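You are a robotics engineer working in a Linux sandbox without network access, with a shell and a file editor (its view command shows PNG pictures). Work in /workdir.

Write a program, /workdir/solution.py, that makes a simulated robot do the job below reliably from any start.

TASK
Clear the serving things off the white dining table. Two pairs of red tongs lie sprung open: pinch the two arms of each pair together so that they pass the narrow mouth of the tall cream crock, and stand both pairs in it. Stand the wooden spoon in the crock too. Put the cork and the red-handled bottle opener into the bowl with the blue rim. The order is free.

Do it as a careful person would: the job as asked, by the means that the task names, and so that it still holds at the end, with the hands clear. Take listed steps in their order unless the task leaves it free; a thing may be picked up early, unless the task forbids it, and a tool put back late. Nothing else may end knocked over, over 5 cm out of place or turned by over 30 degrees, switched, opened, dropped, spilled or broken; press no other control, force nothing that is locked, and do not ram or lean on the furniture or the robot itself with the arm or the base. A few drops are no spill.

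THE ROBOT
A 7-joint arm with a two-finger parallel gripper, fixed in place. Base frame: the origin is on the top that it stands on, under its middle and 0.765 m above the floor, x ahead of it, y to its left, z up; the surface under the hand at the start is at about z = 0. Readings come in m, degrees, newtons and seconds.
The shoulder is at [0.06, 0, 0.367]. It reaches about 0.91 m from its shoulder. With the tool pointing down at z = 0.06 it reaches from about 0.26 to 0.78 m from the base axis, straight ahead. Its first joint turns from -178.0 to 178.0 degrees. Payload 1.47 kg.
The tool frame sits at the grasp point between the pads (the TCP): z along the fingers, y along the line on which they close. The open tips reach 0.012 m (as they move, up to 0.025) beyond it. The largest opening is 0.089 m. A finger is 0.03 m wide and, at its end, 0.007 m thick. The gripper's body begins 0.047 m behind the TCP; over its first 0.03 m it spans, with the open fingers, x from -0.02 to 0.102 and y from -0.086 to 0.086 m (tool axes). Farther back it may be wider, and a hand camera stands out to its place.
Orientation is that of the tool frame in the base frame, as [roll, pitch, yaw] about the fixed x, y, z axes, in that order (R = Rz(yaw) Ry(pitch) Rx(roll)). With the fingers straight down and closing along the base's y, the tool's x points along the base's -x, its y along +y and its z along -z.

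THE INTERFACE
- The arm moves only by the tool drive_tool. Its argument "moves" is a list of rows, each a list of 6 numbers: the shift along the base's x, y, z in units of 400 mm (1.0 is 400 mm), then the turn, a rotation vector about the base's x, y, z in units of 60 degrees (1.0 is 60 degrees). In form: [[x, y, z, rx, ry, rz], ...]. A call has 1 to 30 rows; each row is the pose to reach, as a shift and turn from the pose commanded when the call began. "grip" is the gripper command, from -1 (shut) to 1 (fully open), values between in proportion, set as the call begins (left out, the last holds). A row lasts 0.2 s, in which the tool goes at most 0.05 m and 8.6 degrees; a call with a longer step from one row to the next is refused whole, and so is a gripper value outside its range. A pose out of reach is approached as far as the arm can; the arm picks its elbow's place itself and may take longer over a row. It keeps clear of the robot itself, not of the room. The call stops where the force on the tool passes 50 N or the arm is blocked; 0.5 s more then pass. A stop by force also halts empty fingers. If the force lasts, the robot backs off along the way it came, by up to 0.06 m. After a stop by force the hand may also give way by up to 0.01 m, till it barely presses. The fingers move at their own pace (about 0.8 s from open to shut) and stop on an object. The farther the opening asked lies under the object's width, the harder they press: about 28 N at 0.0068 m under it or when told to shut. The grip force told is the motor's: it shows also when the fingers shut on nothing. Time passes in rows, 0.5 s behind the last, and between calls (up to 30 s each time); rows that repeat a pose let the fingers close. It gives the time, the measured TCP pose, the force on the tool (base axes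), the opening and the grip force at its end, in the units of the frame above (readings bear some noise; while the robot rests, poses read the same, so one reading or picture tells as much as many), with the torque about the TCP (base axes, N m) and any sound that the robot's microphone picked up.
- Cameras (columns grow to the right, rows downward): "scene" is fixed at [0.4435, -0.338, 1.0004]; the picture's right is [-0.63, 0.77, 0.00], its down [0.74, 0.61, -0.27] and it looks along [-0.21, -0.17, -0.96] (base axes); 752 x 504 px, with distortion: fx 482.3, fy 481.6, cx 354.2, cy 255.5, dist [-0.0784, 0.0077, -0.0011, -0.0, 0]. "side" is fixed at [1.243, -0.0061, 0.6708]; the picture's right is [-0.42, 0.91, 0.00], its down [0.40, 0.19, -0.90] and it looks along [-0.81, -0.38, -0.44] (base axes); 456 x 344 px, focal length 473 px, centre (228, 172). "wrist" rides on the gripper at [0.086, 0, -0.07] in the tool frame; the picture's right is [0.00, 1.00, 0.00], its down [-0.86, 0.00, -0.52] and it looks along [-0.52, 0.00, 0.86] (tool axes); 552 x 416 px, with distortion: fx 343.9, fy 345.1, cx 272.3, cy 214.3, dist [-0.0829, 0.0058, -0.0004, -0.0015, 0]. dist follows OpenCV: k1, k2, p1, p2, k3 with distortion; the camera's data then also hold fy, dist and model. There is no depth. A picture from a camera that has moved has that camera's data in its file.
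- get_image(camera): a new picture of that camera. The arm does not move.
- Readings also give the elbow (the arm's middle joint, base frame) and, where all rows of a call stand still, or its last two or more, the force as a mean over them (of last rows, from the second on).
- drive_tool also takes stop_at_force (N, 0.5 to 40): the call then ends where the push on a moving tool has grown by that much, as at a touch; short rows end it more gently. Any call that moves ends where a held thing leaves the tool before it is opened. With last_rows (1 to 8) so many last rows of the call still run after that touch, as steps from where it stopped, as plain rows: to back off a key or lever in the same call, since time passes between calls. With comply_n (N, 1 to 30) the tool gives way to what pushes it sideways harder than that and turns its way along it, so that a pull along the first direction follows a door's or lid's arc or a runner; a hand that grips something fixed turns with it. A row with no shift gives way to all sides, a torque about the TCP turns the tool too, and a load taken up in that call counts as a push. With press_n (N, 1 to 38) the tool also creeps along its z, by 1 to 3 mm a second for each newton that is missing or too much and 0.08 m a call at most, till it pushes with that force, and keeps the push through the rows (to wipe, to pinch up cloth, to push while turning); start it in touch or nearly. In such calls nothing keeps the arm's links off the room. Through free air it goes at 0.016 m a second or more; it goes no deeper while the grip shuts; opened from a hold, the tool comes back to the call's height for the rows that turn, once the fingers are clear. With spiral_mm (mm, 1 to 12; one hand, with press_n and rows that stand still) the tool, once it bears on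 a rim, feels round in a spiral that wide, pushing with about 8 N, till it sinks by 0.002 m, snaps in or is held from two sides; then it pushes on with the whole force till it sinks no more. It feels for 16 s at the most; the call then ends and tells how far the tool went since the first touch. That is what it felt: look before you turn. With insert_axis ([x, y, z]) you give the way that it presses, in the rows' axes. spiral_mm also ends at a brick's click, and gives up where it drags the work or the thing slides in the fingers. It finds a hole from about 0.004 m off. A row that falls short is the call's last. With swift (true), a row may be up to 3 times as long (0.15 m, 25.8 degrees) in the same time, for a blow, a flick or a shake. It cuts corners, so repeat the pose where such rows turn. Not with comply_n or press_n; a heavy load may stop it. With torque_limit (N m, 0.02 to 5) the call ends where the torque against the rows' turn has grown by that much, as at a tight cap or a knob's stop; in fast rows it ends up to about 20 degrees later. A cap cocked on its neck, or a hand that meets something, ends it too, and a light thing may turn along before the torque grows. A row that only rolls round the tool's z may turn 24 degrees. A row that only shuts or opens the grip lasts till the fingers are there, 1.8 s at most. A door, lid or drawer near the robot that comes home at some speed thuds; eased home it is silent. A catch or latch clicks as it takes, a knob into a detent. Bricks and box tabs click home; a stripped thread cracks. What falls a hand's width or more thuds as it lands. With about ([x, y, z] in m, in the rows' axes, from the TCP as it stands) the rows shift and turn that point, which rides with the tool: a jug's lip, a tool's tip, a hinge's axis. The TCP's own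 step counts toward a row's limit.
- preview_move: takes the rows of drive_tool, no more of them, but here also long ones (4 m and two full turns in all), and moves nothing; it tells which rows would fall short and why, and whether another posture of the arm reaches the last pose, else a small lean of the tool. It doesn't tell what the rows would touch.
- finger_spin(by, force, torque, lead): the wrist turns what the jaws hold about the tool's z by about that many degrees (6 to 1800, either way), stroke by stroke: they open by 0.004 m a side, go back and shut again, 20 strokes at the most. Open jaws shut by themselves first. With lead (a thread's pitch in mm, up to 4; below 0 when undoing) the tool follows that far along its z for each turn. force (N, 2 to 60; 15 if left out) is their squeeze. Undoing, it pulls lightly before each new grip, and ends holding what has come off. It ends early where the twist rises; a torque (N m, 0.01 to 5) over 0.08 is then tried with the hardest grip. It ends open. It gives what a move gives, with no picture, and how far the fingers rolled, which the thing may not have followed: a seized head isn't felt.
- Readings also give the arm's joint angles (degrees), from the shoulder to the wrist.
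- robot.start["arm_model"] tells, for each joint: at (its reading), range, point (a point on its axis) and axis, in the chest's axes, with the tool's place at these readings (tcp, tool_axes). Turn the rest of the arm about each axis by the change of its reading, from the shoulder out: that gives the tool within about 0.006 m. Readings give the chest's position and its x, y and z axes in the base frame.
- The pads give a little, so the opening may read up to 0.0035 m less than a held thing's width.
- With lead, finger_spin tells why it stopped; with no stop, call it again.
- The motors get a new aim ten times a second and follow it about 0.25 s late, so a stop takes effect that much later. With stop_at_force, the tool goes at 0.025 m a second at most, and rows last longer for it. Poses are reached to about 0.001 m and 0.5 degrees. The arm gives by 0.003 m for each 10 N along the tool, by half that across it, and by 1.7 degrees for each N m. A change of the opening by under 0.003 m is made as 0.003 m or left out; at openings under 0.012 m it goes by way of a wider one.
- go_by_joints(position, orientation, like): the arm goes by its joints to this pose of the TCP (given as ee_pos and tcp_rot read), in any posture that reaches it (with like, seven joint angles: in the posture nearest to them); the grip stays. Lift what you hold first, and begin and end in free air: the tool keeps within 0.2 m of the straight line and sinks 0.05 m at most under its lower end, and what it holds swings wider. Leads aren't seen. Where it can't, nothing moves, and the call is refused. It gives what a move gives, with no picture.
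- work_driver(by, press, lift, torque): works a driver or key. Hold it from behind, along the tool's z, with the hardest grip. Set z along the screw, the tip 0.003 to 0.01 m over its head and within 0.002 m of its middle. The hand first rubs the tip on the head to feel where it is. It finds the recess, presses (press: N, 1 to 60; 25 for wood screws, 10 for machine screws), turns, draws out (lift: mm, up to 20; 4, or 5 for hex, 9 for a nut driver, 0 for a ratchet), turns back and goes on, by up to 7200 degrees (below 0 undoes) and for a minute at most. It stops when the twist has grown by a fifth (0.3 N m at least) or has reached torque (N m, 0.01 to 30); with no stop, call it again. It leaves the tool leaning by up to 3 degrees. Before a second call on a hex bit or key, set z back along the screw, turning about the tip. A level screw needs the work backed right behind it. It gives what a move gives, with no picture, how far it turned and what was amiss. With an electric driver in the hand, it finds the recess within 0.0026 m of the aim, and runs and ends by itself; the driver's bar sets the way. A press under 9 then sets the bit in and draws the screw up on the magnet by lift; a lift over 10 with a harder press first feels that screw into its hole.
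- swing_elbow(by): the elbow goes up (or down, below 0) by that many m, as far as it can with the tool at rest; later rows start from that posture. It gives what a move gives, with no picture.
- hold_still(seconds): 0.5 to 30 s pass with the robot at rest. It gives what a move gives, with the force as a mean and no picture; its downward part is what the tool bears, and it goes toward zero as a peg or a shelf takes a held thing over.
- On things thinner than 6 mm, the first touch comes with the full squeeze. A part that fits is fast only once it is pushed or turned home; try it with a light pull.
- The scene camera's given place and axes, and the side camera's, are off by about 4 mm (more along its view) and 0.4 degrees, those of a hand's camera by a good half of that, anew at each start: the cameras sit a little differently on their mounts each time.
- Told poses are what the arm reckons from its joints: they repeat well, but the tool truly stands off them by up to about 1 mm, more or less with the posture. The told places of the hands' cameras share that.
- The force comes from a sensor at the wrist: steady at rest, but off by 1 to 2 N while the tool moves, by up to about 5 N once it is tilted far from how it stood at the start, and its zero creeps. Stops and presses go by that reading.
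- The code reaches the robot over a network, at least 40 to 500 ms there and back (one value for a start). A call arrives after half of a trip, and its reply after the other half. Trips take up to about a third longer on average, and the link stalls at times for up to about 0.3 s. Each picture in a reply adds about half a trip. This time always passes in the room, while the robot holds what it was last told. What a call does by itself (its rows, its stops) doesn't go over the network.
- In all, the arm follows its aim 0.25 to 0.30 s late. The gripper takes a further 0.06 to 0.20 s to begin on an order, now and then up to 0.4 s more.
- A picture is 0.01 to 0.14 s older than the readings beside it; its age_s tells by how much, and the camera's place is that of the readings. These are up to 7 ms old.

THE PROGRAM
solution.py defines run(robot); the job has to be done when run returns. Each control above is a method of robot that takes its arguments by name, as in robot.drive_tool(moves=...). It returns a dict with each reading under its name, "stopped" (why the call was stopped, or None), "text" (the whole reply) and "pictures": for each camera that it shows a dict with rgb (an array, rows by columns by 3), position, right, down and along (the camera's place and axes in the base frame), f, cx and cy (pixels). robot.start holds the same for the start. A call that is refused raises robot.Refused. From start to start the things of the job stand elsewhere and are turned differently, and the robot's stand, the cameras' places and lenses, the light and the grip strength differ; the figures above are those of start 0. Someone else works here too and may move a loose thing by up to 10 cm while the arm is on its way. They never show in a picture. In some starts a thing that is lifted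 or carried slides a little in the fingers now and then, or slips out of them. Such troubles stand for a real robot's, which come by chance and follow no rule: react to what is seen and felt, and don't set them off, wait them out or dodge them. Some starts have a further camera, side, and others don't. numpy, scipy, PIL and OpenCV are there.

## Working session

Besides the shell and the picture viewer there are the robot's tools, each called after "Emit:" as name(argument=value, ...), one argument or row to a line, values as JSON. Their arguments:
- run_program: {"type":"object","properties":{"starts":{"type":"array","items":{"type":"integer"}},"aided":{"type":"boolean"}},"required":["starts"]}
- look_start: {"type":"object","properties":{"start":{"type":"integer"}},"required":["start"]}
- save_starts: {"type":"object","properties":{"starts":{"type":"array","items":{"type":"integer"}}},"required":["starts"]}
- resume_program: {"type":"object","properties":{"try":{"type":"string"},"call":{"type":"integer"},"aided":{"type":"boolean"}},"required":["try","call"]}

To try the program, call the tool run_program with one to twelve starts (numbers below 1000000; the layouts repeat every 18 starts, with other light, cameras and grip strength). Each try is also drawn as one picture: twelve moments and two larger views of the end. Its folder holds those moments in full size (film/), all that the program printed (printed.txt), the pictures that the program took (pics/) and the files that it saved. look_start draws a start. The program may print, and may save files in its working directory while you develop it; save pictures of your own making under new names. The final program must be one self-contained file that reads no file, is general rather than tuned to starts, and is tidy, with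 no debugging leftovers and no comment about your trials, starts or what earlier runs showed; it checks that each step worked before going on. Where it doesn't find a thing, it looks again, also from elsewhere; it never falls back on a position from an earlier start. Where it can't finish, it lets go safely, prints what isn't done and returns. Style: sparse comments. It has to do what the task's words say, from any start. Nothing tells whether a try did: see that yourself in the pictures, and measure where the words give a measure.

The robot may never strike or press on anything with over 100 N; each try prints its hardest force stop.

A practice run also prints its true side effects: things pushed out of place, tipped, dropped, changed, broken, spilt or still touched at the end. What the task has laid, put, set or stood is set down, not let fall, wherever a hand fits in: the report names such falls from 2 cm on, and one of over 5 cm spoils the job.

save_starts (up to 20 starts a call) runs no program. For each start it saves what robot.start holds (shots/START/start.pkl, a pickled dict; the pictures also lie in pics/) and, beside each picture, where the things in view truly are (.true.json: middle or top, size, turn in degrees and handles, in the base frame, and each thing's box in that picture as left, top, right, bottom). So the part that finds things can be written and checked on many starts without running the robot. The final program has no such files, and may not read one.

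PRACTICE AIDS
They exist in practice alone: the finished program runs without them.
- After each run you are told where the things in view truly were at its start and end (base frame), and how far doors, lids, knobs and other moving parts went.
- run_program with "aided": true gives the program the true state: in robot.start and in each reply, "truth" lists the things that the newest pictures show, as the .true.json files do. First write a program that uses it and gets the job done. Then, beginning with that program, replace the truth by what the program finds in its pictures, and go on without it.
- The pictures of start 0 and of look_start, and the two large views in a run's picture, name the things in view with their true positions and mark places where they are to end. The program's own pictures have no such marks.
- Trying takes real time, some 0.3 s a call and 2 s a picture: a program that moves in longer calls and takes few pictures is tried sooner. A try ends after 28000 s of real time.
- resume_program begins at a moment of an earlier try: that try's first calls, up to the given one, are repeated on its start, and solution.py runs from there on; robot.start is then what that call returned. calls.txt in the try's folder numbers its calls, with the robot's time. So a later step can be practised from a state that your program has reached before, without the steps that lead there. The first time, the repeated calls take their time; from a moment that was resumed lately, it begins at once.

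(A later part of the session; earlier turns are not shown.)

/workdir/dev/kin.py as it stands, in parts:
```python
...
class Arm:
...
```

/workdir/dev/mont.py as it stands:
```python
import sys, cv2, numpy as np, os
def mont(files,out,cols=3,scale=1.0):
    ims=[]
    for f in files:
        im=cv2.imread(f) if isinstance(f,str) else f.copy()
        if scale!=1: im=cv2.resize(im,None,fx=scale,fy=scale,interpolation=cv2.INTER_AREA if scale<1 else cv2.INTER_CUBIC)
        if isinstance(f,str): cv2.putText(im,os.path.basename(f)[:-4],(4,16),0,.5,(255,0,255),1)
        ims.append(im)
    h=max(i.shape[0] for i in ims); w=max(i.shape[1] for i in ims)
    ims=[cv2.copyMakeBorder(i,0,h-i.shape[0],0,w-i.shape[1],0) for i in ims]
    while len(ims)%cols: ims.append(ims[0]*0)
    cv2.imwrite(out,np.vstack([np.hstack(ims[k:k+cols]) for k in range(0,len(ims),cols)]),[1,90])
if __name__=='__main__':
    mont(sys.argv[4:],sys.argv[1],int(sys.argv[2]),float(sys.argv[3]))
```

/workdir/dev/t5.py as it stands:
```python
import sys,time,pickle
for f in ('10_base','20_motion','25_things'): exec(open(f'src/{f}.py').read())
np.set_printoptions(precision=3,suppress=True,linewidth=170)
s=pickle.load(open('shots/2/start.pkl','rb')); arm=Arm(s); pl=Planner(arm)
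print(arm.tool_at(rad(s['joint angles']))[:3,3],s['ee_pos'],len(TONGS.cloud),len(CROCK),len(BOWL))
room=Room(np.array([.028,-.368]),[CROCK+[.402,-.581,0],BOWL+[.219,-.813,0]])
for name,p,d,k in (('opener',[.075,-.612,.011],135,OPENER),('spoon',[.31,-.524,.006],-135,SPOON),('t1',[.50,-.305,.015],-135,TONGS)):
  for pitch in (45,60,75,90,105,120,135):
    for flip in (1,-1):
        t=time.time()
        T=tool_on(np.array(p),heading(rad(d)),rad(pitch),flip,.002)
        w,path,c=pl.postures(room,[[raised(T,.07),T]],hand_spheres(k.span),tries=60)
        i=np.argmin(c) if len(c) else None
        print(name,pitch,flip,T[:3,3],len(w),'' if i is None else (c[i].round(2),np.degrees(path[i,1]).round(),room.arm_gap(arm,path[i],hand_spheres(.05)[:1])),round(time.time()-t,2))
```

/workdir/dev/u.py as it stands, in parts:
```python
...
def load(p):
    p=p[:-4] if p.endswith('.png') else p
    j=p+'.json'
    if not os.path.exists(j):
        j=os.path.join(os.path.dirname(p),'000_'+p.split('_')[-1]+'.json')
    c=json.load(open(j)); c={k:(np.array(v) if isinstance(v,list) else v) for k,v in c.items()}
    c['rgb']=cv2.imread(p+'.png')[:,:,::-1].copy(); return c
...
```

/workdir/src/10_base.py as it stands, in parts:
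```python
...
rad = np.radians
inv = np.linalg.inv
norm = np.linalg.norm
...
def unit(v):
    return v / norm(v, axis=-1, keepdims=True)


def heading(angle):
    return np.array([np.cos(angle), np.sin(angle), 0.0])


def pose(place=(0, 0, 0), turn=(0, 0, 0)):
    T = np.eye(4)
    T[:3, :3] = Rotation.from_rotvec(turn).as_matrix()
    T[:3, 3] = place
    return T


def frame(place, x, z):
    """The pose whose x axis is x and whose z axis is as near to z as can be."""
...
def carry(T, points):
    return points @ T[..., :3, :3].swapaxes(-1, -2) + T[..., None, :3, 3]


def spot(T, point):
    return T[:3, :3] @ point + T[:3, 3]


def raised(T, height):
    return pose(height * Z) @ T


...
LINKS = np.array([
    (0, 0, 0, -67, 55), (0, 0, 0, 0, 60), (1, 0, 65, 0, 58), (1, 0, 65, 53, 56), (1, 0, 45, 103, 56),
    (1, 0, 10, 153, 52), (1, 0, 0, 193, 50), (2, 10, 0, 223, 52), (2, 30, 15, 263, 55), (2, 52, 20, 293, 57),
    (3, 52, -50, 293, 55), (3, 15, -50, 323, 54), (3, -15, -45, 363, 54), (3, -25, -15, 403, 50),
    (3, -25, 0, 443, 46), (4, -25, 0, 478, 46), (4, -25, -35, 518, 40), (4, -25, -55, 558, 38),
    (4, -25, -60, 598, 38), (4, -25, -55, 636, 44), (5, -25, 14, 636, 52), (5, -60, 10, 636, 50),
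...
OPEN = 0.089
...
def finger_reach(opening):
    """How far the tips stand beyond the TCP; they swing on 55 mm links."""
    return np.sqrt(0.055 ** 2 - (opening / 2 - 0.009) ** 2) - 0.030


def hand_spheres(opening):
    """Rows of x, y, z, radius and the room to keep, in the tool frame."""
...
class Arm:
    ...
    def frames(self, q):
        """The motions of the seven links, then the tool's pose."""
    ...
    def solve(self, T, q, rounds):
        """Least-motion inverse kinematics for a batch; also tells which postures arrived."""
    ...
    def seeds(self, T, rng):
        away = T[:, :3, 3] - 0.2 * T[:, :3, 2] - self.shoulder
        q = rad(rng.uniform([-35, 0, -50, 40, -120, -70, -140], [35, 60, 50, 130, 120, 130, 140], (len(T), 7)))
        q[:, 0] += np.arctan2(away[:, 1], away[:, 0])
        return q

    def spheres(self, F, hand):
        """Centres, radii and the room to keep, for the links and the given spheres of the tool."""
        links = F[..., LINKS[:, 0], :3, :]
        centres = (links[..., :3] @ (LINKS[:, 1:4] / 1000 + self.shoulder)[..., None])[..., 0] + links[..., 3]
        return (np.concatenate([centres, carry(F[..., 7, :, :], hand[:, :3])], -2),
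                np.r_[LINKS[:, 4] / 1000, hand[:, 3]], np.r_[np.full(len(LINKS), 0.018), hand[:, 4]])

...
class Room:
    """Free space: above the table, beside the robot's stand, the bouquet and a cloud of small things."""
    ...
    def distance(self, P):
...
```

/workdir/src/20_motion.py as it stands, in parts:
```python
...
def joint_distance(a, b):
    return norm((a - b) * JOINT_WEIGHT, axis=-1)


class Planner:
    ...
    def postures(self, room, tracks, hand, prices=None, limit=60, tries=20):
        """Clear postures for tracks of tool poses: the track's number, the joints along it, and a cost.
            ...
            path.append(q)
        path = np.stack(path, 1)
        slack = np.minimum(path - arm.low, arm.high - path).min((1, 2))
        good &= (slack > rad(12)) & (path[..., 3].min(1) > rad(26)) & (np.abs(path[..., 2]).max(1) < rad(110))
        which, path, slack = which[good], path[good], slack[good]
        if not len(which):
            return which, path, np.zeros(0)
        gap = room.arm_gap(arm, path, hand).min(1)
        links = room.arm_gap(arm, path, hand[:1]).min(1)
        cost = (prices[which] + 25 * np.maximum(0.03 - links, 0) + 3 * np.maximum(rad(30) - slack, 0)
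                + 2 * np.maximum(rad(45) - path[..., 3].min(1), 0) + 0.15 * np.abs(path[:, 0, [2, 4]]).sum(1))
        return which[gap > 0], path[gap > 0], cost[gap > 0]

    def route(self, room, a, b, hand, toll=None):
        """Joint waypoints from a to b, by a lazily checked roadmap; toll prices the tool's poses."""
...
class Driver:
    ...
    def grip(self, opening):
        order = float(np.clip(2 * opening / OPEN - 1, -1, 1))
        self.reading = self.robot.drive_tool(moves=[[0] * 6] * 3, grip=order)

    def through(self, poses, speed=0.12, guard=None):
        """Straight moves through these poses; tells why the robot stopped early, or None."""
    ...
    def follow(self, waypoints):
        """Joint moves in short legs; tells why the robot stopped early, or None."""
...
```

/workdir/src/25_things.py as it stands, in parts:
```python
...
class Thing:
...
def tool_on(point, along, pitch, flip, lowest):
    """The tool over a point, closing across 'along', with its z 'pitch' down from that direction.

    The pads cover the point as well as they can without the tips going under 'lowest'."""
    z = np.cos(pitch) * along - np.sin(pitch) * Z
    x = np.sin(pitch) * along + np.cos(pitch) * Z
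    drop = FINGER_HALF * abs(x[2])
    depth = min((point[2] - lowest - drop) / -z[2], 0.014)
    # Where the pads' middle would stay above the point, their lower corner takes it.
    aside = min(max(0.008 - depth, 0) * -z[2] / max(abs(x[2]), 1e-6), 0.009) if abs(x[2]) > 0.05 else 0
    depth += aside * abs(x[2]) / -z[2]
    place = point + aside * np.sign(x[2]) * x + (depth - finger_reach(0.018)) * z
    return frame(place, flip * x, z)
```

```bash
cd /workdir; python3 - <<'E'
s=open('src/25_things.py').read()
i=s.index("    drop = FINGER_HALF")
s=s[:i]+'''    height = point[2] - lowest
    inside = min(FINGER_HALF, height / 2 / max(abs(x[2]), 1e-6))
    depth = min((height - inside * abs(x[2])) / -z[2], 0.014)
    place = point + (FINGER_HALF - inside) * np.sign(x[2]) * x + (depth - finger_reach(0.018)) * z
    return frame(place, flip * x, z)
'''
open('src/25_things.py','w').write(s)
E
sed -i 's/hand\[:1\]/hand[:7]/' src/20_motion.py; sed -i 's/\[:1\]/[:7]/' dev/t5.py;  python3 dev/t5.py
```

```text
[-0.011 -0.534  0.387] [-0.0123, -0.5334, 0.387] 846 2410 3236
opener 45 1 [ 0.08  -0.617  0.03 ] 0  0.0
opener 45 -1 [ 0.08  -0.617  0.03 ] 0  0.0
opener 60 1 [ 0.078 -0.615  0.031] 0  0.0
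opener 60 -1 [ 0.078 -0.615  0.031] 0  0.0
opener 75 1 [ 0.079 -0.616  0.03 ] 0  0.02
opener 75 -1 [ 0.079 -0.616  0.03 ] 0  0.02
opener 90 1 [ 0.075 -0.612  0.027] 0  0.02
opener 90 -1 [ 0.075 -0.612  0.027] 0  0.02
opener 105 1 [ 0.071 -0.608  0.03 ] 0  0.02
opener 105 -1 [ 0.071 -0.608  0.03 ] 0  0.02
opener 120 1 [ 0.072 -0.609  0.031] 0  0.02
opener 120 -1 [ 0.072 -0.609  0.031] 0  0.02
opener 135 1 [ 0.07  -0.607  0.03 ] 0  0.0
opener 135 -1 [ 0.07  -0.607  0.03 ] 0  0.02
spoon 45 1 [ 0.315 -0.519  0.03 ] 0  0.0
spoon 45 -1 [ 0.315 -0.519  0.03 ] 0  0.0
spoon 60 1 [ 0.311 -0.523  0.031] 0  0.0
spoon 60 -1 [ 0.311 -0.523  0.031] 0  0.0
spoon 75 1 [ 0.309 -0.525  0.03 ] 0  0.0
spoon 75 -1 [ 0.309 -0.525  0.03 ] 0  0.0
spoon 90 1 [ 0.31  -0.524  0.027] 0  0.0
spoon 90 -1 [ 0.31  -0.524  0.027] 0  0.0
spoon 105 1 [ 0.311 -0.523  0.03 ] 0  0.0
spoon 105 -1 [ 0.311 -0.523  0.03 ] 0  0.0
spoon 120 1 [ 0.309 -0.525  0.031] 0  0.03
spoon 120 -1 [ 0.309 -0.525  0.031] 0  0.02
spoon 135 1 [ 0.305 -0.529  0.03 ] 0  0.0
spoon 135 -1 [ 0.305 -0.529  0.03 ] 0  0.03
t1 45 1 [ 0.505 -0.3    0.03 ] 27 (np.float64(0.12), array([-15.,  57.,  -6.,  88., -39.,  64., 143.]), array([0.05 , 0.035])) 0.01
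t1 45 -1 [ 0.505 -0.3    0.03 ] 0  0.0
t1 60 1 [ 0.505 -0.3    0.031] 31 (np.float64(0.09), array([-23.,  49.,  -2.,  98., -35.,  50., 138.]), array([0.05, 0.05])) 0.01
t1 60 -1 [ 0.505 -0.3    0.031] 40 (np.float64(0.09), array([-23.,  49.,  -2.,  98., -35.,  50., -42.]), array([0.05, 0.05])) 0.02
t1 75 1 [ 0.503 -0.302  0.03 ] 42 (np.float64(0.06), array([-29.,  45.,  -1., 106., -24.,  36., 125.]), array([0.05, 0.05])) 0.02
t1 75 -1 [ 0.503 -0.302  0.03 ] 40 (np.float64(0.06), array([-28.,  45.,  -3., 106., -22.,  35., -57.]), array([0.05, 0.05])) 0.02
t1 90 1 [ 0.5   -0.305  0.027] 44 (np.float64(0.0), array([-35.,  43.,   0., 111.,  -0.,  26., 100.]), array([0.05, 0.05])) 0.02
t1 90 -1 [ 0.5   -0.305  0.027] 42 (np.float64(0.0), array([-34.,  43.,  -0., 111.,   1.,  26., -80.]), array([0.05, 0.05])) 0.02
t1 105 1 [ 0.497 -0.308  0.03 ] 38 (np.float64(0.07), array([-42.,  43.,   4., 111.,  28.,  27.,  71.]), array([0.05, 0.05])) 0.02
t1 105 -1 [ 0.497 -0.308  0.03 ] 37 (np.float64(0.07), array([-61.,  45.,  22., 112.,  -1.,  24., -89.]), array([0.05, 0.03])) 0.02
t1 120 1 [ 0.495 -0.31   0.031] 24 (np.float64(0.12), array([-46.,  45.,   2., 108.,  50.,  39.,  48.]), array([0.05, 0.05])) 0.02
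t1 120 -1 [ 0.495 -0.31   0.031] 22 (np.float64(0.12), array([ -45.,   45.,    2.,  108.,   50.,   39., -132.]), array([0.05, 0.05])) 0.02
t1 135 1 [ 0.495 -0.31   0.03 ] 0  0.0
t1 135 -1 [ 0.495 -0.31   0.03 ] 11 (np.float64(0.18), array([ -49.,   50.,   -2.,  103.,   63.,   54., -145.]), array([0.05 , 0.035])) 0.02
```

```bash
cd /workdir; cat > dev/t6.py <<'E'
import sys,time,pickle
for f in ('10_base','20_motion','25_things'): exec(open(f'src/{f}.py').read())
np.set_printoptions(precision=3,suppress=True,linewidth=170)
s=pickle.load(open('shots/2/start.pkl','rb')); arm=Arm(s); rng=np.random.default_rng(0)
for b,p in (([.028,-.368],[.075,-.612,.011]),([-.042,-.297],[.004,-.541,.011]),([.23,-.24],[.435,-.38,.011])):
  room=Room(np.array(b)); d=135 if b[0]<.1 else 180
  for roll in (0,-15,15):
   for pitch in (60,75,90,105,120):
        T=tool_on(np.array(p),heading(rad(d)),rad(pitch),1,.002)
        T=pose(p)@pose(turn=rad(roll)*heading(rad(d)))@pose(-np.array(p))@T
        Ts=np.array([T]*400+[T@pose(turn=np.pi*Z)]*400); q=arm.seeds(Ts,rng); q[:,2]*=2; q[:,0]+=rng.normal(0,.3,800)
        q,ok=arm.solve(Ts,q,40); q=q[ok&(q[:,3]>rad(20))&(np.minimum(q-arm.low,arm.high-q).min(1)>rad(10))]
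        if not len(q): continue
        c,r,k=arm.spheres(arm.frames(q),hand_spheres(.05)); g=(room.distance(c)-r)[:,5:]; i=g.min(1).argmax()
        print(b,roll,pitch,g[i].min().round(3),g[i].argmin()+5,np.degrees(q[i]).round())
E
python3 dev/t6.py
```

```text
[0.028, -0.368] 0 60 -0.08 10 [ -71.  101. -106.   21.   87.  106.  132.]
[0.028, -0.368] 0 75 -0.002 17 [ -48.  108. -102.   65.   97.   99.  113.]
[0.028, -0.368] 0 90 -0.021 17 [-40. 106. -93.  84. 106.  91. 102.]
[0.028, -0.368] 0 105 -0.01 20 [-150.  103.   84.   96. -102.   71.   -9.]
[0.028, -0.368] 0 120 0.008 20 [-155.   93.   69.  101.  -92.   41.  -11.]
[0.028, -0.368] -15 75 -0.072 10 [ -72.  106. -118.   35.  117.  113.  119.]
[0.028, -0.368] -15 90 -0.027 13 [-55. 103. -95.  67. 108. 104. 104.]
[0.028, -0.368] -15 105 0.006 15 [-145.  107.   90.   82.  -88.   78.  -18.]
[0.028, -0.368] -15 120 0.03 20 [-155.  108.   83.   91.  -83.   60.  -21.]
[0.028, -0.368] 15 60 0.033 17 [-45. 102. -89.  57.  67.  88. 129.]
[0.028, -0.368] 15 75 0.014 17 [-34. 108. -92.  79.  88.  81. 116.]
[0.028, -0.368] 15 90 -0.002 18 [-27. 103. -84.  95. 101.  70. 102.]
[0.028, -0.368] 15 105 -0.01 19 [-28.  90. -72. 105. 112.  59. -97.]
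[0.028, -0.368] 15 120 -0.015 22 [-153.   86.   63.  106. -116.   33.    9.]
[-0.042, -0.297] 0 60 0.055 5 [-46.  86. -68.  77.  51.  79. 112.]
[-0.042, -0.297] 0 75 0.023 17 [-38. 106. -91.  90.  91.  93.  97.]
[-0.042, -0.297] 0 90 -0.005 18 [-36.  96. -81. 102.  98.  82.  86.]
[-0.042, -0.297] 0 105 -0.021 18 [-34. 101. -83. 112. 117.  91.  77.]
[-0.042, -0.297] 0 120 0.003 20 [   6.  -94. -111.  114.  -94.   44.  -17.]
[-0.042, -0.297] -15 60 0.006 9 [ -60.  107. -102.   55.   86.  113.  -77.]
[-0.042, -0.297] -15 75 0.031 17 [-53.  98. -87.  74.  84. 101.  96.]
[-0.042, -0.297] -15 90 -0.005 17 [-49. 101. -88.  88. 100. 103.  88.]
[-0.042, -0.297] -15 105 0.001 15 [-164.  106.   86.   98.  -87.   79.  -20.]
[-0.042, -0.297] -15 120 -0.008 15 [  12.  -87. -114.  106.  -63.   44.  -31.]
[-0.042, -0.297] 15 60 0.061 5 [-38.  80. -61.  91.  41.  60. 125.]
[-0.042, -0.297] 15 75 0.035 18 [-25. 103. -82. 102.  87.  72. 102.]
[-0.042, -0.297] 15 90 0.02 15 [-51.  95. -82.  87. -85. -67. -94.]
[-0.042, -0.297] 15 105 -0.004 22 [-33.  73. -62. 119. 111.  49.  62.]
[-0.042, -0.297] 15 120 -0.015 22 [-34.  77. -65. 124. 130.  65.  48.]
[0.23, -0.24] 0 60 0.047 5 [  6.  93. -77.  77.  62.  88. 113.]
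[0.23, -0.24] 0 75 0.015 17 [ 14. 106. -91.  92.  91.  94. 101.]
[0.23, -0.24] 0 90 -0.007 18 [ 18. 105. -87. 105. 105.  91.  92.]
[0.23, -0.24] 0 105 -0.008 20 [-121.  103.   80.  114. -105.   71.   -5.]
[0.23, -0.24] 0 120 0.011 21 [-124.   90.   66.  117.  -98.   39.   -7.]
[0.23, -0.24] -15 60 -0.007 9 [  -9.  108. -103.   57.   89.  116.  106.]
[0.23, -0.24] -15 75 0.017 9 [ -1.  96. -84.  77.  83. 100.  99.]
[0.23, -0.24] -15 90 -0.006 9 [-104.  106.   90.   92.  -91.   94.  -12.]
[0.23, -0.24] -15 105 0.019 15 [-117.  106.   84.  102.  -88.   76.  -14.]
[0.23, -0.24] -15 120 0.033 20 [-126.  105.   76.  109.  -85.   57.  -18.]
[0.23, -0.24] 15 60 0.054 5 [ 15.  87. -68.  89.  51.  68. 125.]
[0.23, -0.24] 15 75 0.028 18 [ 26. 108. -85. 102.  90.  79. 107.]
[0.23, -0.24] 15 90 0.013 15 [  0.  91. -79.  89. -90. -64. -89.]
[0.23, -0.24] 15 105 -0.004 22 [ 22.  77. -65. 121. 113.  51.  70.]
[0.23, -0.24] 15 120 -0.015 22 [-120.   80.   60.  121. -124.   31.   16.]
```

```bash
cd /workdir; python3 - <<'E'
s=open('src/10_base.py').read()
i=s.index("        q = rad(rng.uniform([-35"); j=s.index("    def spheres(")
s=s[:i]+'''        swing = rng.uniform(-1, 1, (len(T), 1))
        q = rad(rng.uniform([-10, 10, -10, 40, -100, -70, -140], [10, 50, 10, 120, 100, 130, 140], (len(T), 7))
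                + swing * [-50, 0, 95, 0, -60, 0, 0] + np.abs(swing) * [0, 50, 0, 0, 0, 0, 0])
        q[:, 0] += np.arctan2(away[:, 1], away[:, 0])
        return q

'''+s[j:]
s=s.replace("np.full(len(LINKS), 0.018)","np.full(len(LINKS), 0.012)")
open('src/10_base.py','w').write(s)
E
cat > src/35_plan.py <<'E'


# ---------------------------------------------------------------- ways to take and to set down

def about(point, turn):
    return pose(point) @ pose(turn=turn) @ pose(-np.asarray(point))


def shifted(T, shift):
    return pose(shift) @ T


def track_to(T, back):
    return [shifted(T, back), shifted(T, back / 2), T]


def grips(thing, anyhow=False):
    """Tool poses that take the thing, with prices; 'anyhow' asks for those that only serve to move it."""
    kind, at = thing.kind, thing.at
    along = unit(at[:3, 0] * (1, 1, 0) + 1e-9)
    if kind is CORK and abs(at[2, 0]) > 0.7:
        point = at[:3, 3] + 0.012 * Z
        return [(tool_on(point, heading(rad(a)), rad(pitch), flip, point[2] - 0.012), abs(pitch - 60) / 100)
                for a in range(0, 360, 15) for pitch in (90, 75, 60, 48, 38) for flip in (1, -1)]
    rolls, pitches = (0,), (45, 60, 75, 90, 105, 120, 135)
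    if kind is CORK:
        stations, ideal = (0,), (0, 90)
    elif kind is OPENER:
        stations, ideal, rolls = (0.025, 0.04, 0.055, 0.07), (0.045, 90), (0, -10, 10, -18, 18)
    elif anyhow:
        stations, ideal = (0.03, 0.06, 0.09, 0.115) + (0.15, 0.19) * (kind is SPOON), (kind.balance, 90)
    else:
        stations, pitches, ideal = (kind.station,), (45, 52, 60, 68, 76), (kind.station, 52 if kind is TONGS else 60)
    found = []
    for station, pitch, roll, flip in itertools.product(stations, pitches, rolls, (1, -1)):
        point = spot(at, station * X)
        lowest = 0.002 + max(point[2] - kind.height, 0) + (kind.span / 2 + 0.005) * abs(np.sin(rad(roll)))
        T = about(point, rad(roll) * along) @ tool_on(point, along, rad(pitch), flip, lowest)
        found.append((T, 6 * abs(station - ideal[0]) + abs(pitch - ideal[1]) / 100 + abs(roll) / 40
                      + 0.4 * (flip < 0 and kind in (TONGS, SPOON))))
    return found


def grip_opening(kind, grip):
    """Wide enough to come down around the thing where this grip (its pose in the tool) takes it."""
    station = max(inv(grip)[0, 3], 0)
    return kind.span + (max(station - kind.station, 0) * 2 * TONGS_OPEN if kind is TONGS else 0)


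def bowl_floor(radius):
    return np.where(radius < 0.069, np.interp(radius, *BOWL_INSIDE.T), 0)


def bowl_tracks(kind, grip, bowl, others):
    """Tool tracks that lay the held thing in the bowl, with prices."""
    poses = []
    for a in rad(np.arange(0, 360, 15)):
        if kind is CORK:
            for pitch, flip, out in itertools.product((90, 75, 62, 50, 40), (1, -1), (0.0, 0.012, 0.022)):
                T = tool_on(np.zeros(3), heading(a), rad(pitch), flip, -1) @ grip
                T[:3, 3] = out * heading(a)
                poses.append((T, 0.0))
        else:
            for slope, roll in itertools.product((24, 33, -24, -33), (0, -20, 20, -35, 35, -50, 50)):
                T = pose(turn=a * Z) @ pose(turn=rad(slope) * Y) @ pose(turn=rad(roll) * X)
                T[:3, 3] = -np.sign(slope) * (0.017 + 0.0007 * (abs(slope) - 24)) * heading(a) - 0.07 * T[:3, 0]
                poses.append((T, abs(roll) / 100 + 0.2 * (slope < 0)))
    tracks, prices = [], []
    for T, price in poses:
        cloud = carry(T, kind.cloud)
        T = shifted(T, np.r_[bowl, (bowl_floor(norm(cloud[:, :2], axis=1)) - cloud[:, 2]).max()])
        price += 40 * spot(T, kind.balance * X)[2]
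        for other in others:
            price += 25 * max(0.018 - norm(carry(T, kind.cloud) - other.middle, axis=1).min(), 0)
        for drop in (0.002, 0.009):
            tool = raised(T, drop) @ inv(grip)
            tracks.append(track_to(tool, 0.085 * Z))
            prices.append(price + 50 * drop)
    return tracks, prices


def standing(kind, crock, bearing, foot, neck):
    """The thing's pose with its tip on the crock's floor at 'foot' and its axis through 'neck' at the rim.

    Both are offsets in the axes of the bearing, along which the tool points."""
    floor = pose((*crock, 0), bearing * Z)
    low, high = spot(floor, (*foot, CROCK_FLOOR)), spot(floor, (*neck, CROCK_RIM))
    return frame(low, low - high, -heading(bearing)) @ pose(-kind.tip * X)


def drawn_out(T, length):
    return T @ pose(-length * X)
E
cat > dev/phys.py <<'E'


import pickle
def from_truth(t):
    c=np.array(t.get('centre',t.get('top'))); a=rad(t['yaw']); n=t['name']; P=lambda z: pose((c[0],c[1],z),a*Z)
    if n=='tongs': return Thing(TONGS,P(.015)@pose((-.1265,-.0148,0)))
    if n=='wooden spoon': return Thing(SPOON,P(.006)@pose((-.1495,0,0)))
    if n=='bottle opener': return Thing(OPENER,P(.011)@pose((-.07,0,0)))
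    if n=='wine cork': return Thing(CORK,frame(c,Z,X))
def run(robot):
    np.set_printoptions(precision=3,suppress=True,linewidth=170)
    arm=Arm(robot.start); d=Driver(robot,arm); pl=Planner(arm)
    tr=robot.start['truth']; N={t['name']:t for t in tr}
    things=[x for x in map(from_truth,[t for t in tr if 'yaw' in t]) if x]
    crock=np.array(N['crock']['top'][:2] if 'crock' in N else N['utensil crock']['centre'][:2]); bowl=np.array(N['breakfast bowl']['centre'][:2]); bq=bowl+[-.191,.446]
    def room(*skip): return Room(bq,[CROCK+[*crock,0],BOWL+[*bowl,0]]+[t.cloud for t in things if t not in skip])
    def show(tag,*cams):
        for c in cams: r=robot.get_image(camera=c)
        print(tag,d.reading['time'],'w',d.opening,d.reading['finger_force'],'F',d.force,d.reading['stopped'])
        if cams: print('    ',[(t['name'][:6],t['centre'],t['yaw'],t['tilt'],t['foot_top_z']) for t in r['truth'] if 'tilt' in t and t['foot_top_z'][1]>.05 and t['name'][:4] in('tong','wood','bott','wine')])
    def go(rm,q,hand):
        w=pl.route(rm,d.joints,q,hand); s=d.follow(w); 
        if s: print('STOP',s)
    def best(rm,tracks,hand,prices=None,**k):
        w,path,c=pl.postures(rm,tracks,hand,prices,**k); c=c+.4*joint_distance(path[:,0],d.joints); i=np.argmin(c); return tracks[w[i]],path[i]
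    tongs=[t for t in things if t.kind is TONGS]; sp=[t for t in things if t.kind is SPOON][0]
    v=crock-arm.shoulder[:2]; bearing=np.arctan2(v[1],v[0])-rad(20)
    for th,(foot,neck,lfoot,lneck) in zip((tongs[0],sp,tongs[1]),(((.008,0),(.008,0),(.008,0),(.021,0)),((.006,0),(-.012,0),(.006,0),(.005,.026)),((-.018,0),(-.018,0),(-.018,0),(-.018,0)))):
        k=th.kind; G=grips(th); rm=room(th)
        track,path=best(rm,[track_to(T,.07*Z) for T,p in G],hand_spheres(k.span),[p*3 for T,p in G])
        d.grip(k.span); go(room(),path[0],hand_spheres(k.span)); show('pre','wrist')
        d.through(track[1:],.05,6); show('at','wrist')
        d.grip(0); show('shut','wrist'); grip=inv(d.tool)@th.at; print(grip)
        d.through([raised(d.tool,.08)],.06); show('lift','wrist','side','scene')
        S=standing(k,crock,bearing,foot,neck); L=standing(k,crock,bearing,lfoot,lneck); gi=inv(grip)
        tr_=[drawn_out(S,x)@gi for x in (.3,.2,.1,0)]+[L@gi]
        held=np.c_[carry(grip,k.spheres[:,:3]),k.spheres[:,3:]]
        track,path=best(rm,[tr_],hand_spheres(.03),tries=200)
        go(rm,path[0],np.r_[hand_spheres(.02),held]); show('top','wrist','side','scene')
        d.through([tr_[1]],.04,4); show('mouth','wrist','side')
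        d.through([drawn_out(S,.015)@gi],.025,4); show('near')
        d.through([drawn_out(S,-.008)@gi],.008,3); show('floor','wrist','side'); print('  z err',(d.tool@grip)[2,3]-S[2,3])
        dz=(d.tool@grip)[2,3]-S[2,3]+.002
        d.through([raised(L,dz)@gi],.03); show('lean')
        d.grip(.04 if k is TONGS else .026); show('open','wrist','side')
        d.through([d.tool@pose(-.07*Z)],.05); show('back','wrist','side','scene')
        th.at=L
        look=frame((*crock,.5),Z,heading(bearing))
        R=frame((0,0,0),np.cos(rad(45))*heading(bearing)+np.sin(rad(45))*Z,heading(bearing)*np.cos(rad(45))-Z*np.sin(rad(45)))
        T=shifted(R,np.r_[crock,.47]-R[:3,:3]@[.086,0,-.07])
        track,path=best(room(),[[T]],hand_spheres(OPEN),tries=200); d.grip(OPEN); go(room(),path[0],hand_spheres(OPEN)); show('look','wrist')
E
cat src/10* src/20* src/25* src/35* dev/phys.py > solution.py
```

```text
(no output)
```

Emit:
run_program(
  starts=[13],
  aided=true,
)

```text
start 13: the program ran to its end; ended at 195 s after 120 calls; force stops 0; side effects: tongs on the floor; counter wooden spoon on the floor; tongs was dropped, not set down; picture: runs/004_start13/film.png
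truly, at the start (base frame, m): wine cork middle [0.399, -0.542, 0.022], turned 76.0 degrees; breakfast bowl middle [0.184, -0.778, 0.033], turned 135.0 degrees; bottle opener middle [0.028, -0.566, 0.012], turned 135.0 degrees; wooden spoon middle [0.184, -0.58, 0.008], turned -135.0 degrees; crock top [0.437, -0.648, 0.005], turned -53.0 degrees; tongs middle [0.41, -0.346, 0.013], turned -135.0 degrees; tongs middle [0.283, -0.304, 0.015], turned -135.0 degrees; television remote middle [0.587, -0.488, 0.009], turned -160.0 degrees; remote channel button middle [0.594, -0.507, 0.022], slid to -0.0 (shut 0.0, open 0.002)
truly, at the end (base frame, m): wine cork middle [0.399, -0.542, 0.022], turned 76.0 degrees; breakfast bowl middle [0.185, -0.778, 0.033], turned 134.0 degrees; bottle opener middle [0.028, -0.566, 0.012], turned 135.0 degrees; wooden spoon middle [0.851, -0.985, -0.751], turned 53.0 degrees; crock top [0.437, -0.648, 0.005], turned -52.0 degrees; tongs middle [0.196, -0.352, 0.015], turned -143.0 degrees; utensil crock middle [0.437, -0.648, 0.101], turned -52.0 degrees; remote power button middle [0.607, -0.544, 0.022], slid to -0.0 (shut 0.0, open 0.002); remote channel button middle [0.594, -0.507, 0.022], slid to -0.0 (shut 0.0, open 0.002); television remote middle [0.587, -0.488, 0.009], turned -160.0 degrees
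truly, parts that move: remote channel button slides from 0 (shut) to 2 (open) mm: -0 at the start, -0 to -0 on the way, -0 at the end; remote power button slides from 0 (shut) to 2 (open) mm: -0 at the start, -0 to -0 on the way, -0 at the end
 0. ] stopped in row 4: the force on the tool changed by as much as was asked; the commanded pose now lies on the row's line, as far along as the tool got
floor 37.7 w 0.0151 26.0 F [-0.5 -0.3  0.6] stopped in row 4: the force on the tool changed by as much as was asked; the commanded pose now lies on the row's line, as far along as the tool got
     [('tongs', [0.442, -0.666, 0.336], -11.0, 93, [0.199, 0.473])]
  z err 0.1955953987945302
lean 40.6 w 0.0151 25.6 F [-0.5 -0.1 -1.2] None
open 42.5 w 0.04 0.0 F [-0.3  0.  -0.1] None
     []
back 46.4 w 0.04 0.0 F [-0.5 -0.1  0.1] None
     []
look 56.8 w 0.0886 0.1 F [-0.4 -0.1 -0.1] None
     []
pre 63.4 w 0.0385 0.1 F [ 0.4 -0.2  0.2] None
     []
at 67.8 w 0.0385 0.0 F [-0.2 -0.1  0.1] None
     []
shut 70.4 w 0.0122 26.0 F [-0.2  0.2  0.1] None
     []
[[ 0.867  0.002  0.498 -0.03 ]
 [ 0.    -1.     0.003 -0.   ]
 [ 0.498 -0.003 -0.867  0.012]
 [ 0.     0.     0.     1.   ]]
lift 73.5 w 0.0122 26.3 F [-0.1 -0.2 -0.3] None
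     [('wooden', [0.188, -0.576, 0.047], -135.0, 19, [-0.009, 0.104])]
top 85.5 w 0.0122 26.2 F [-0.4 -0.2 -0.8] None
     [('wooden', [0.452, -0.732, 0.568], -80.0, 171, [0.539, 0.596])]
mouth 92.3 w 0.0122 25.6 F [-0.3 -0.3 -0.5] None
     [('wooden', [0.454, -0.742, 0.468], -80.0, 171, [0.439, 0.496])]
near 102.8 w 0.0122 26.3 F [-0.7 -0.4 -0.4] None
floor 106.9 w 0.0122 25.7 F [-0.3 -0.4 -0.3] None
     [('wooden', [0.457, -0.76, 0.261], -80.0, 171, [0.232, 0.29])]
  z err -0.007930135376800485
lean 110.8 w 0.0122 26.4 F [-0.3 -0.3 -0.3] None
open 112.5 w 0.0259 0.0 F [-0.4 -0.2  0. ] None
     []
back 116.2 w 0.0259 0.0 F [-0.2 -0.6 -0.1] None
     []
look 124.5 w 0.0889 0.0 F [-0.4 -0.4 -0.2] None
     []
pre 133.6 w 0.0518 0.1 F [-0.1 -0.4  0.1] None
     []
at 138.0 w 0.0518 0.1 F [-0.4 -0.3  0.2] None
     []
shut 140.6 w 0.0 20.8 F [-0.1 -0.3  0. ] None
     []
[[ 0.789  0.004  0.614 -0.028]
 [ 0.001 -1.     0.006  0.001]
 [ 0.614 -0.004 -0.789 -0.001]
 [ 0.     0.     0.     1.   ]]
lift 143.6 w 0.0 20.5 F [-0.3 -0.2  0. ] None
     []
top 156.3 w 0.0 20.7 F [-0.2 -0.2 -0.3] None
     []
mouth 163.1 w 0.0 21.0 F [-0.4 -0.1  0.3] None
     []
near 173.6 w 0.0 20.2 F [-0.3  0.   0.2] None
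floor 177.4 w 0.0 20.3 F [-0.5 -0.4  0.2] None
     []
  z err -0.007351314925111652
lean 179.8 w 0.0 20.8 F [-0.2 -0.2 -0.1] None
open 181.9 w 0.04 0.0 F [-0.4 -0.2  0. ] None
     []
back 185.6 w 0.04 0.0 F [-0.4 -0.3  0.1] None
     []
look 194.2 w 0.0889 0.0 F [-0.3 -0.2  0. ] None
     []
```

```bash
cd /workdir; head -22 runs/004_start13/printed.txt | cut -c1-220; ls runs/004_start13/pics/*.png | xargs -n1 basename | tr '\n' ' '; python3 dev/mont.py v/m.jpg 4 .75 $(ls runs/004_start13/pics/*_{wrist,side}.png | sort | grep -v /000_ | head -12)
```

```text
pre 4.9 w 0.0518 0.1 F [-0.3 -0.2  0. ] None
     []
at 9.4 w 0.0518 0.0 F [-0.1  0.1  0.1] None
     []
shut 12.0 w 0.0151 26.1 F [0.  0.1 0.1] None
     []
[[ 0.792 -0.001  0.61  -0.028]
 [-0.003 -1.     0.001  0.   ]
 [ 0.61  -0.003 -0.792 -0.001]
 [ 0.     0.     0.     1.   ]]
lift 15.0 w 0.0151 25.3 F [ 0.   0.1 -1.3] None
     [('tongs', [0.398, -0.334, 0.093], -143.0, 2, [0.074, 0.112])]
top 26.7 w 0.0151 25.9 F [-0.6  0.3 -1.5] None
     [('tongs', [0.443, -0.666, 0.44], -12.0, 93, [0.303, 0.577])]
mouth 33.4 w 0.0151 25.8 F [ 0.1  0.2 -1. ] None
     [('tongs', [0.442, -0.666, 0.34], -12.0, 93, [0.203, 0.477])]
near 36.0 w 0.0151 25.8 F [-0.4 -0.4  0. ] stopped in row 4: the force on the tool changed by as much as was asked; the commanded pose now lies on the row's line, as far along as the tool got
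floor 37.7 w 0.0151 26.0 F [-0.5 -0.3  0.6] stopped in row 4: the force on the tool changed by as much as was asked; the commanded pose now lies on the row's line, as far along as the tool got
     [('tongs', [0.442, -0.666, 0.336], -11.0, 93, [0.199, 0.473])]
  z err 0.1955953987945302
lean 40.6 w 0.0151 25.6 F [-0.5 -0.1 -1.2] None
open 42.5 w 0.04 0.0 F [-0.3  0.  -0.1] None
000_scene.png 000_side.png 000_wrist.png 004_wrist.png 007_wrist.png 010_wrist.png 012_wrist.png 013_side.png 014_scene.png 021_wrist.png 022_side.png 023_scene.png 026_wrist.png 027_side.png 030_wrist.png 031_side.png 035_wrist.png 036_side.png 039_wrist.png 040_side.png 041_scene.png 047_wrist.png 052_wrist.png 055_wrist.png 057_wrist.png 060_wrist.png 061_side.png 062_scene.png 068_wrist.png 069_side.png 071_scene.png 074_wrist.png 075_side.png 081_wrist.png 082_side.png 085_wrist.png 087_side.png 089_wrist.png 090_side.png 091_scene.png 096_wrist.png 103_wrist.png 105_wrist.png 108_wrist.png 110_wrist.png 111_side.png 112_scene.png 119_wrist.png 120_side.png 121_scene.png 123_wrist.png 124_side.png 129_wrist.png 131_side.png 134_wrist.png 135_side.png 137_wrist.png 138_side.png 139_scene.png 143_wrist.png 
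```

View /workdir/v/m.jpg

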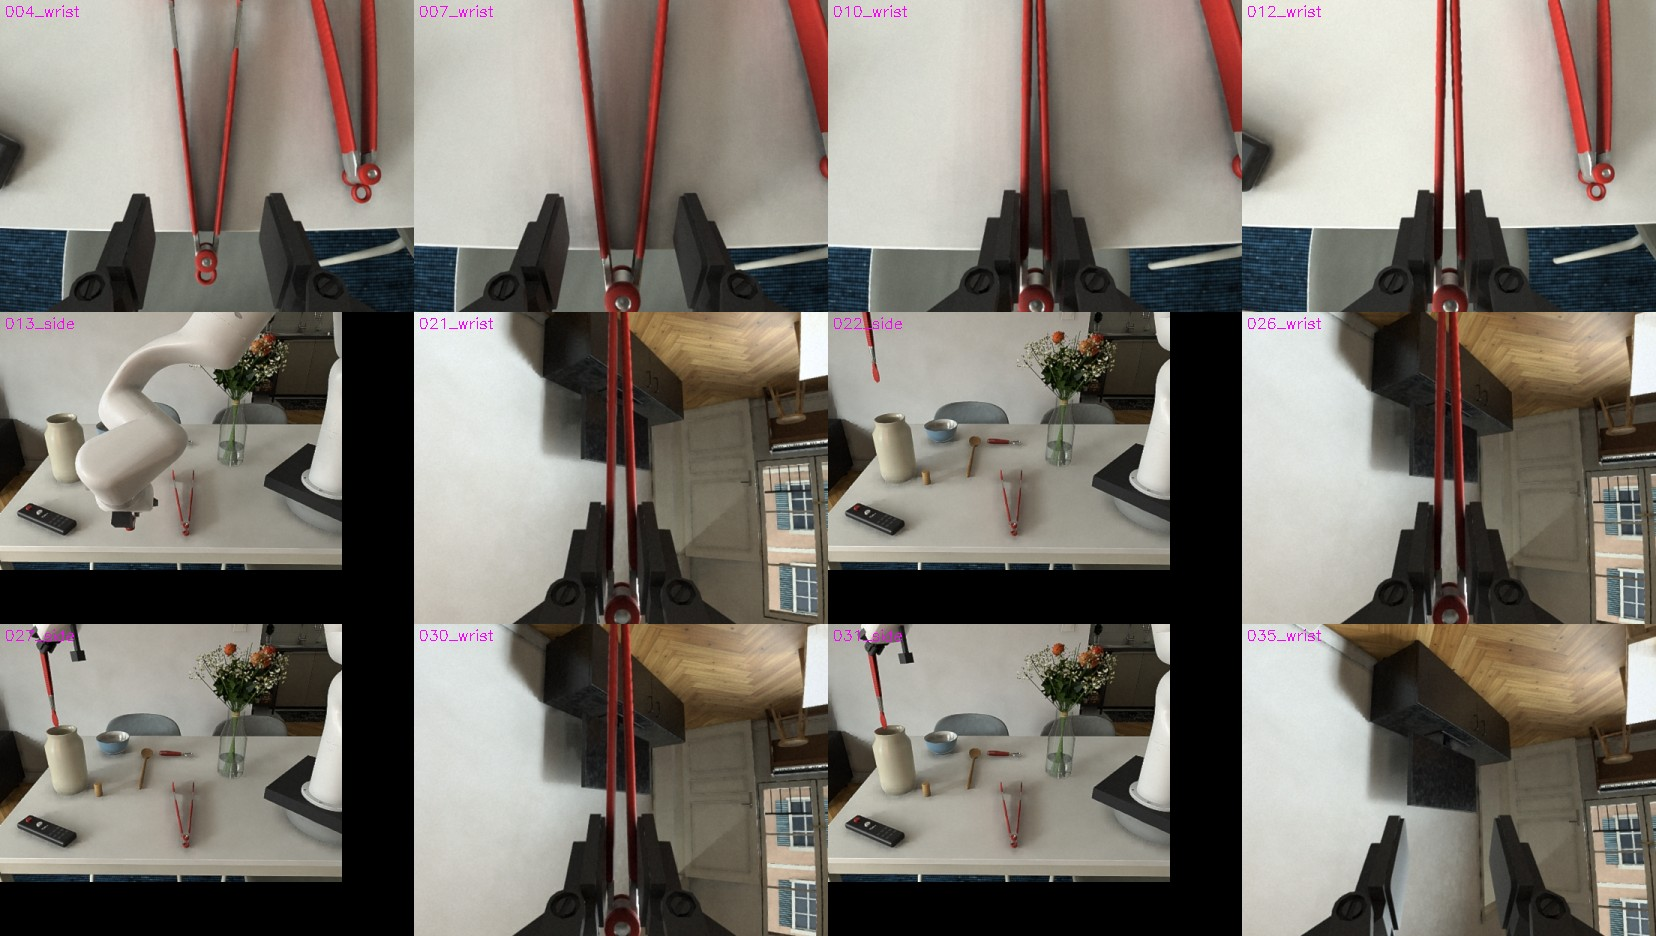

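```bash
cd /workdir; python3 - <<'E'
s=open('dev/phys.py').read()
s=s.replace("return Thing(TONGS,P(.015)@pose((-.1265,-.0148,0)))","return Thing(TONGS,P(c[2])@pose(turn=-rad(t['tilt'])*Y)@pose((-.1265,-.0148,0)))")
s=s.replace("k=th.kind; G=grips(th); rm=room(th)","""k=th.kind; G=grips(th); rm=room(th)
        if k is SPOON: G=[(tool_on(spot(th.at,.019*X),th.at[:3,0],rad(90),-1,.001),0)]""")
s=s.replace("print(grip)","pass")
s=s.replace("        S=standing(k,","""        def fix():
            r=robot.get_image(camera='scene'); t=[t for t in r['truth'] if 'tilt' in t and t['name'][:4]==k.name[:4]]
            print('   scene',t and [(x['centre'],x['tilt']) for x in t], spot(d.tool@grip,(.1265 if k is TONGS else .1495)*X))
        fix()
        S=standing(k,""")
s=s.replace("show('top','wrist','side','scene')","show('top','wrist','side'); fix()")
s=s.replace("show('lift','wrist','side','scene')","show('lift','wrist','side')")
s=s.replace("        dz=(d.tool@grip)[2,3]-S[2,3]+.002\n","        dz=(d.tool@grip)[2,3]-S[2,3]+.002\n        if dz>.03: return\n")
open('dev/phys.py','w').write(s)
E
cat src/10* src/20* src/25* src/35* dev/phys.py > solution.py
```

```text
(no output)
```

Emit:
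run_program(
  starts=[13],
  aided=true,
)

```text
start 13: the program ran to its end; ended at 39 s after 26 calls; force stops 0; side effects: tongs is still touched; tongs/arm is still touched; picture: runs/005_start13/film.png
truly, at the start (base frame, m): wine cork middle [0.399, -0.542, 0.022], turned 76.0 degrees; breakfast bowl middle [0.184, -0.778, 0.033], turned 135.0 degrees; bottle opener middle [0.028, -0.566, 0.012], turned 135.0 degrees; wooden spoon middle [0.184, -0.58, 0.008], turned -135.0 degrees; crock top [0.437, -0.648, 0.005], turned -53.0 degrees; tongs middle [0.41, -0.346, 0.013], turned -135.0 degrees; tongs middle [0.283, -0.304, 0.015], turned -135.0 degrees; television remote middle [0.587, -0.488, 0.009], turned -160.0 degrees; remote channel button middle [0.594, -0.507, 0.022], slid to -0.0 (shut 0.0, open 0.002)
truly, at the end (base frame, m): wine cork middle [0.399, -0.542, 0.022], turned 76.0 degrees; breakfast bowl middle [0.184, -0.778, 0.033], turned 135.0 degrees; bottle opener middle [0.028, -0.566, 0.012], turned 135.0 degrees; wooden spoon middle [0.184, -0.58, 0.008], turned -135.0 degrees; crock top [0.437, -0.648, 0.005], turned -52.0 degrees; tongs middle [0.44, -0.667, 0.335], turned -30.0 degrees; tongs middle [0.283, -0.304, 0.015], turned -135.0 degrees; utensil crock middle [0.437, -0.648, 0.101], turned -52.0 degrees
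truly, parts that move: remote channel button slides from 0 (shut) to 2 (open) mm: -0 at the start, -0 to -0 on the way, -0 at the end; remote power button slides from 0 (shut) to 2 (open) mm: -0 at the start, -0 to -0 on the way, -0 at the end
pre 4.9 w 0.0518 0.1 F [-0.2  0.   0. ] None
     []
at 9.3 w 0.0518 0.0 F [-0.1  0.1  0.2] None
     []
shut 12.0 w 0.0148 25.8 F [ 0.8 -0.5  0.6] None
     []
lift 15.0 w 0.0148 26.1 F [ 0.1  0.1 -1.6] None
     [('tongs', [0.4, -0.334, 0.092], -142.0, 2, [0.073, 0.111])]
   scene [([0.4, -0.334, 0.092], 2), ([0.283, -0.304, 0.015], 0)] [ 0.399 -0.334  0.093]
top 26.7 w 0.0148 26.1 F [-0.3  0.3 -1.2] None
     [('tongs', [0.441, -0.666, 0.441], -28.0, 96, [0.304, 0.578])]
   scene [([0.441, -0.666, 0.441], 96), ([0.283, -0.304, 0.015], 0)] [ 0.439 -0.656  0.439]
mouth 33.4 w 0.0148 25.6 F [-0.2 -0.2 -1.3] None
     [('tongs', [0.44, -0.667, 0.341], -31.0, 96, [0.204, 0.478])]
near 36.1 w 0.0148 25.7 F [-0.2 -0.4 -0.4] stopped in row 4: the force on the tool changed by as much as was asked; the commanded pose now lies on the row's line, as far along as the tool got
floor 37.8 w 0.0148 26.1 F [-0.2  0.3  0.3] stopped in row 4: the force on the tool changed by as much as was asked; the commanded pose now lies on the row's line, as far along as the tool got
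     [('tongs', [0.44, -0.667, 0.335], -30.0, 96, [0.198, 0.472])]
  z err 0.19432767548274976
```

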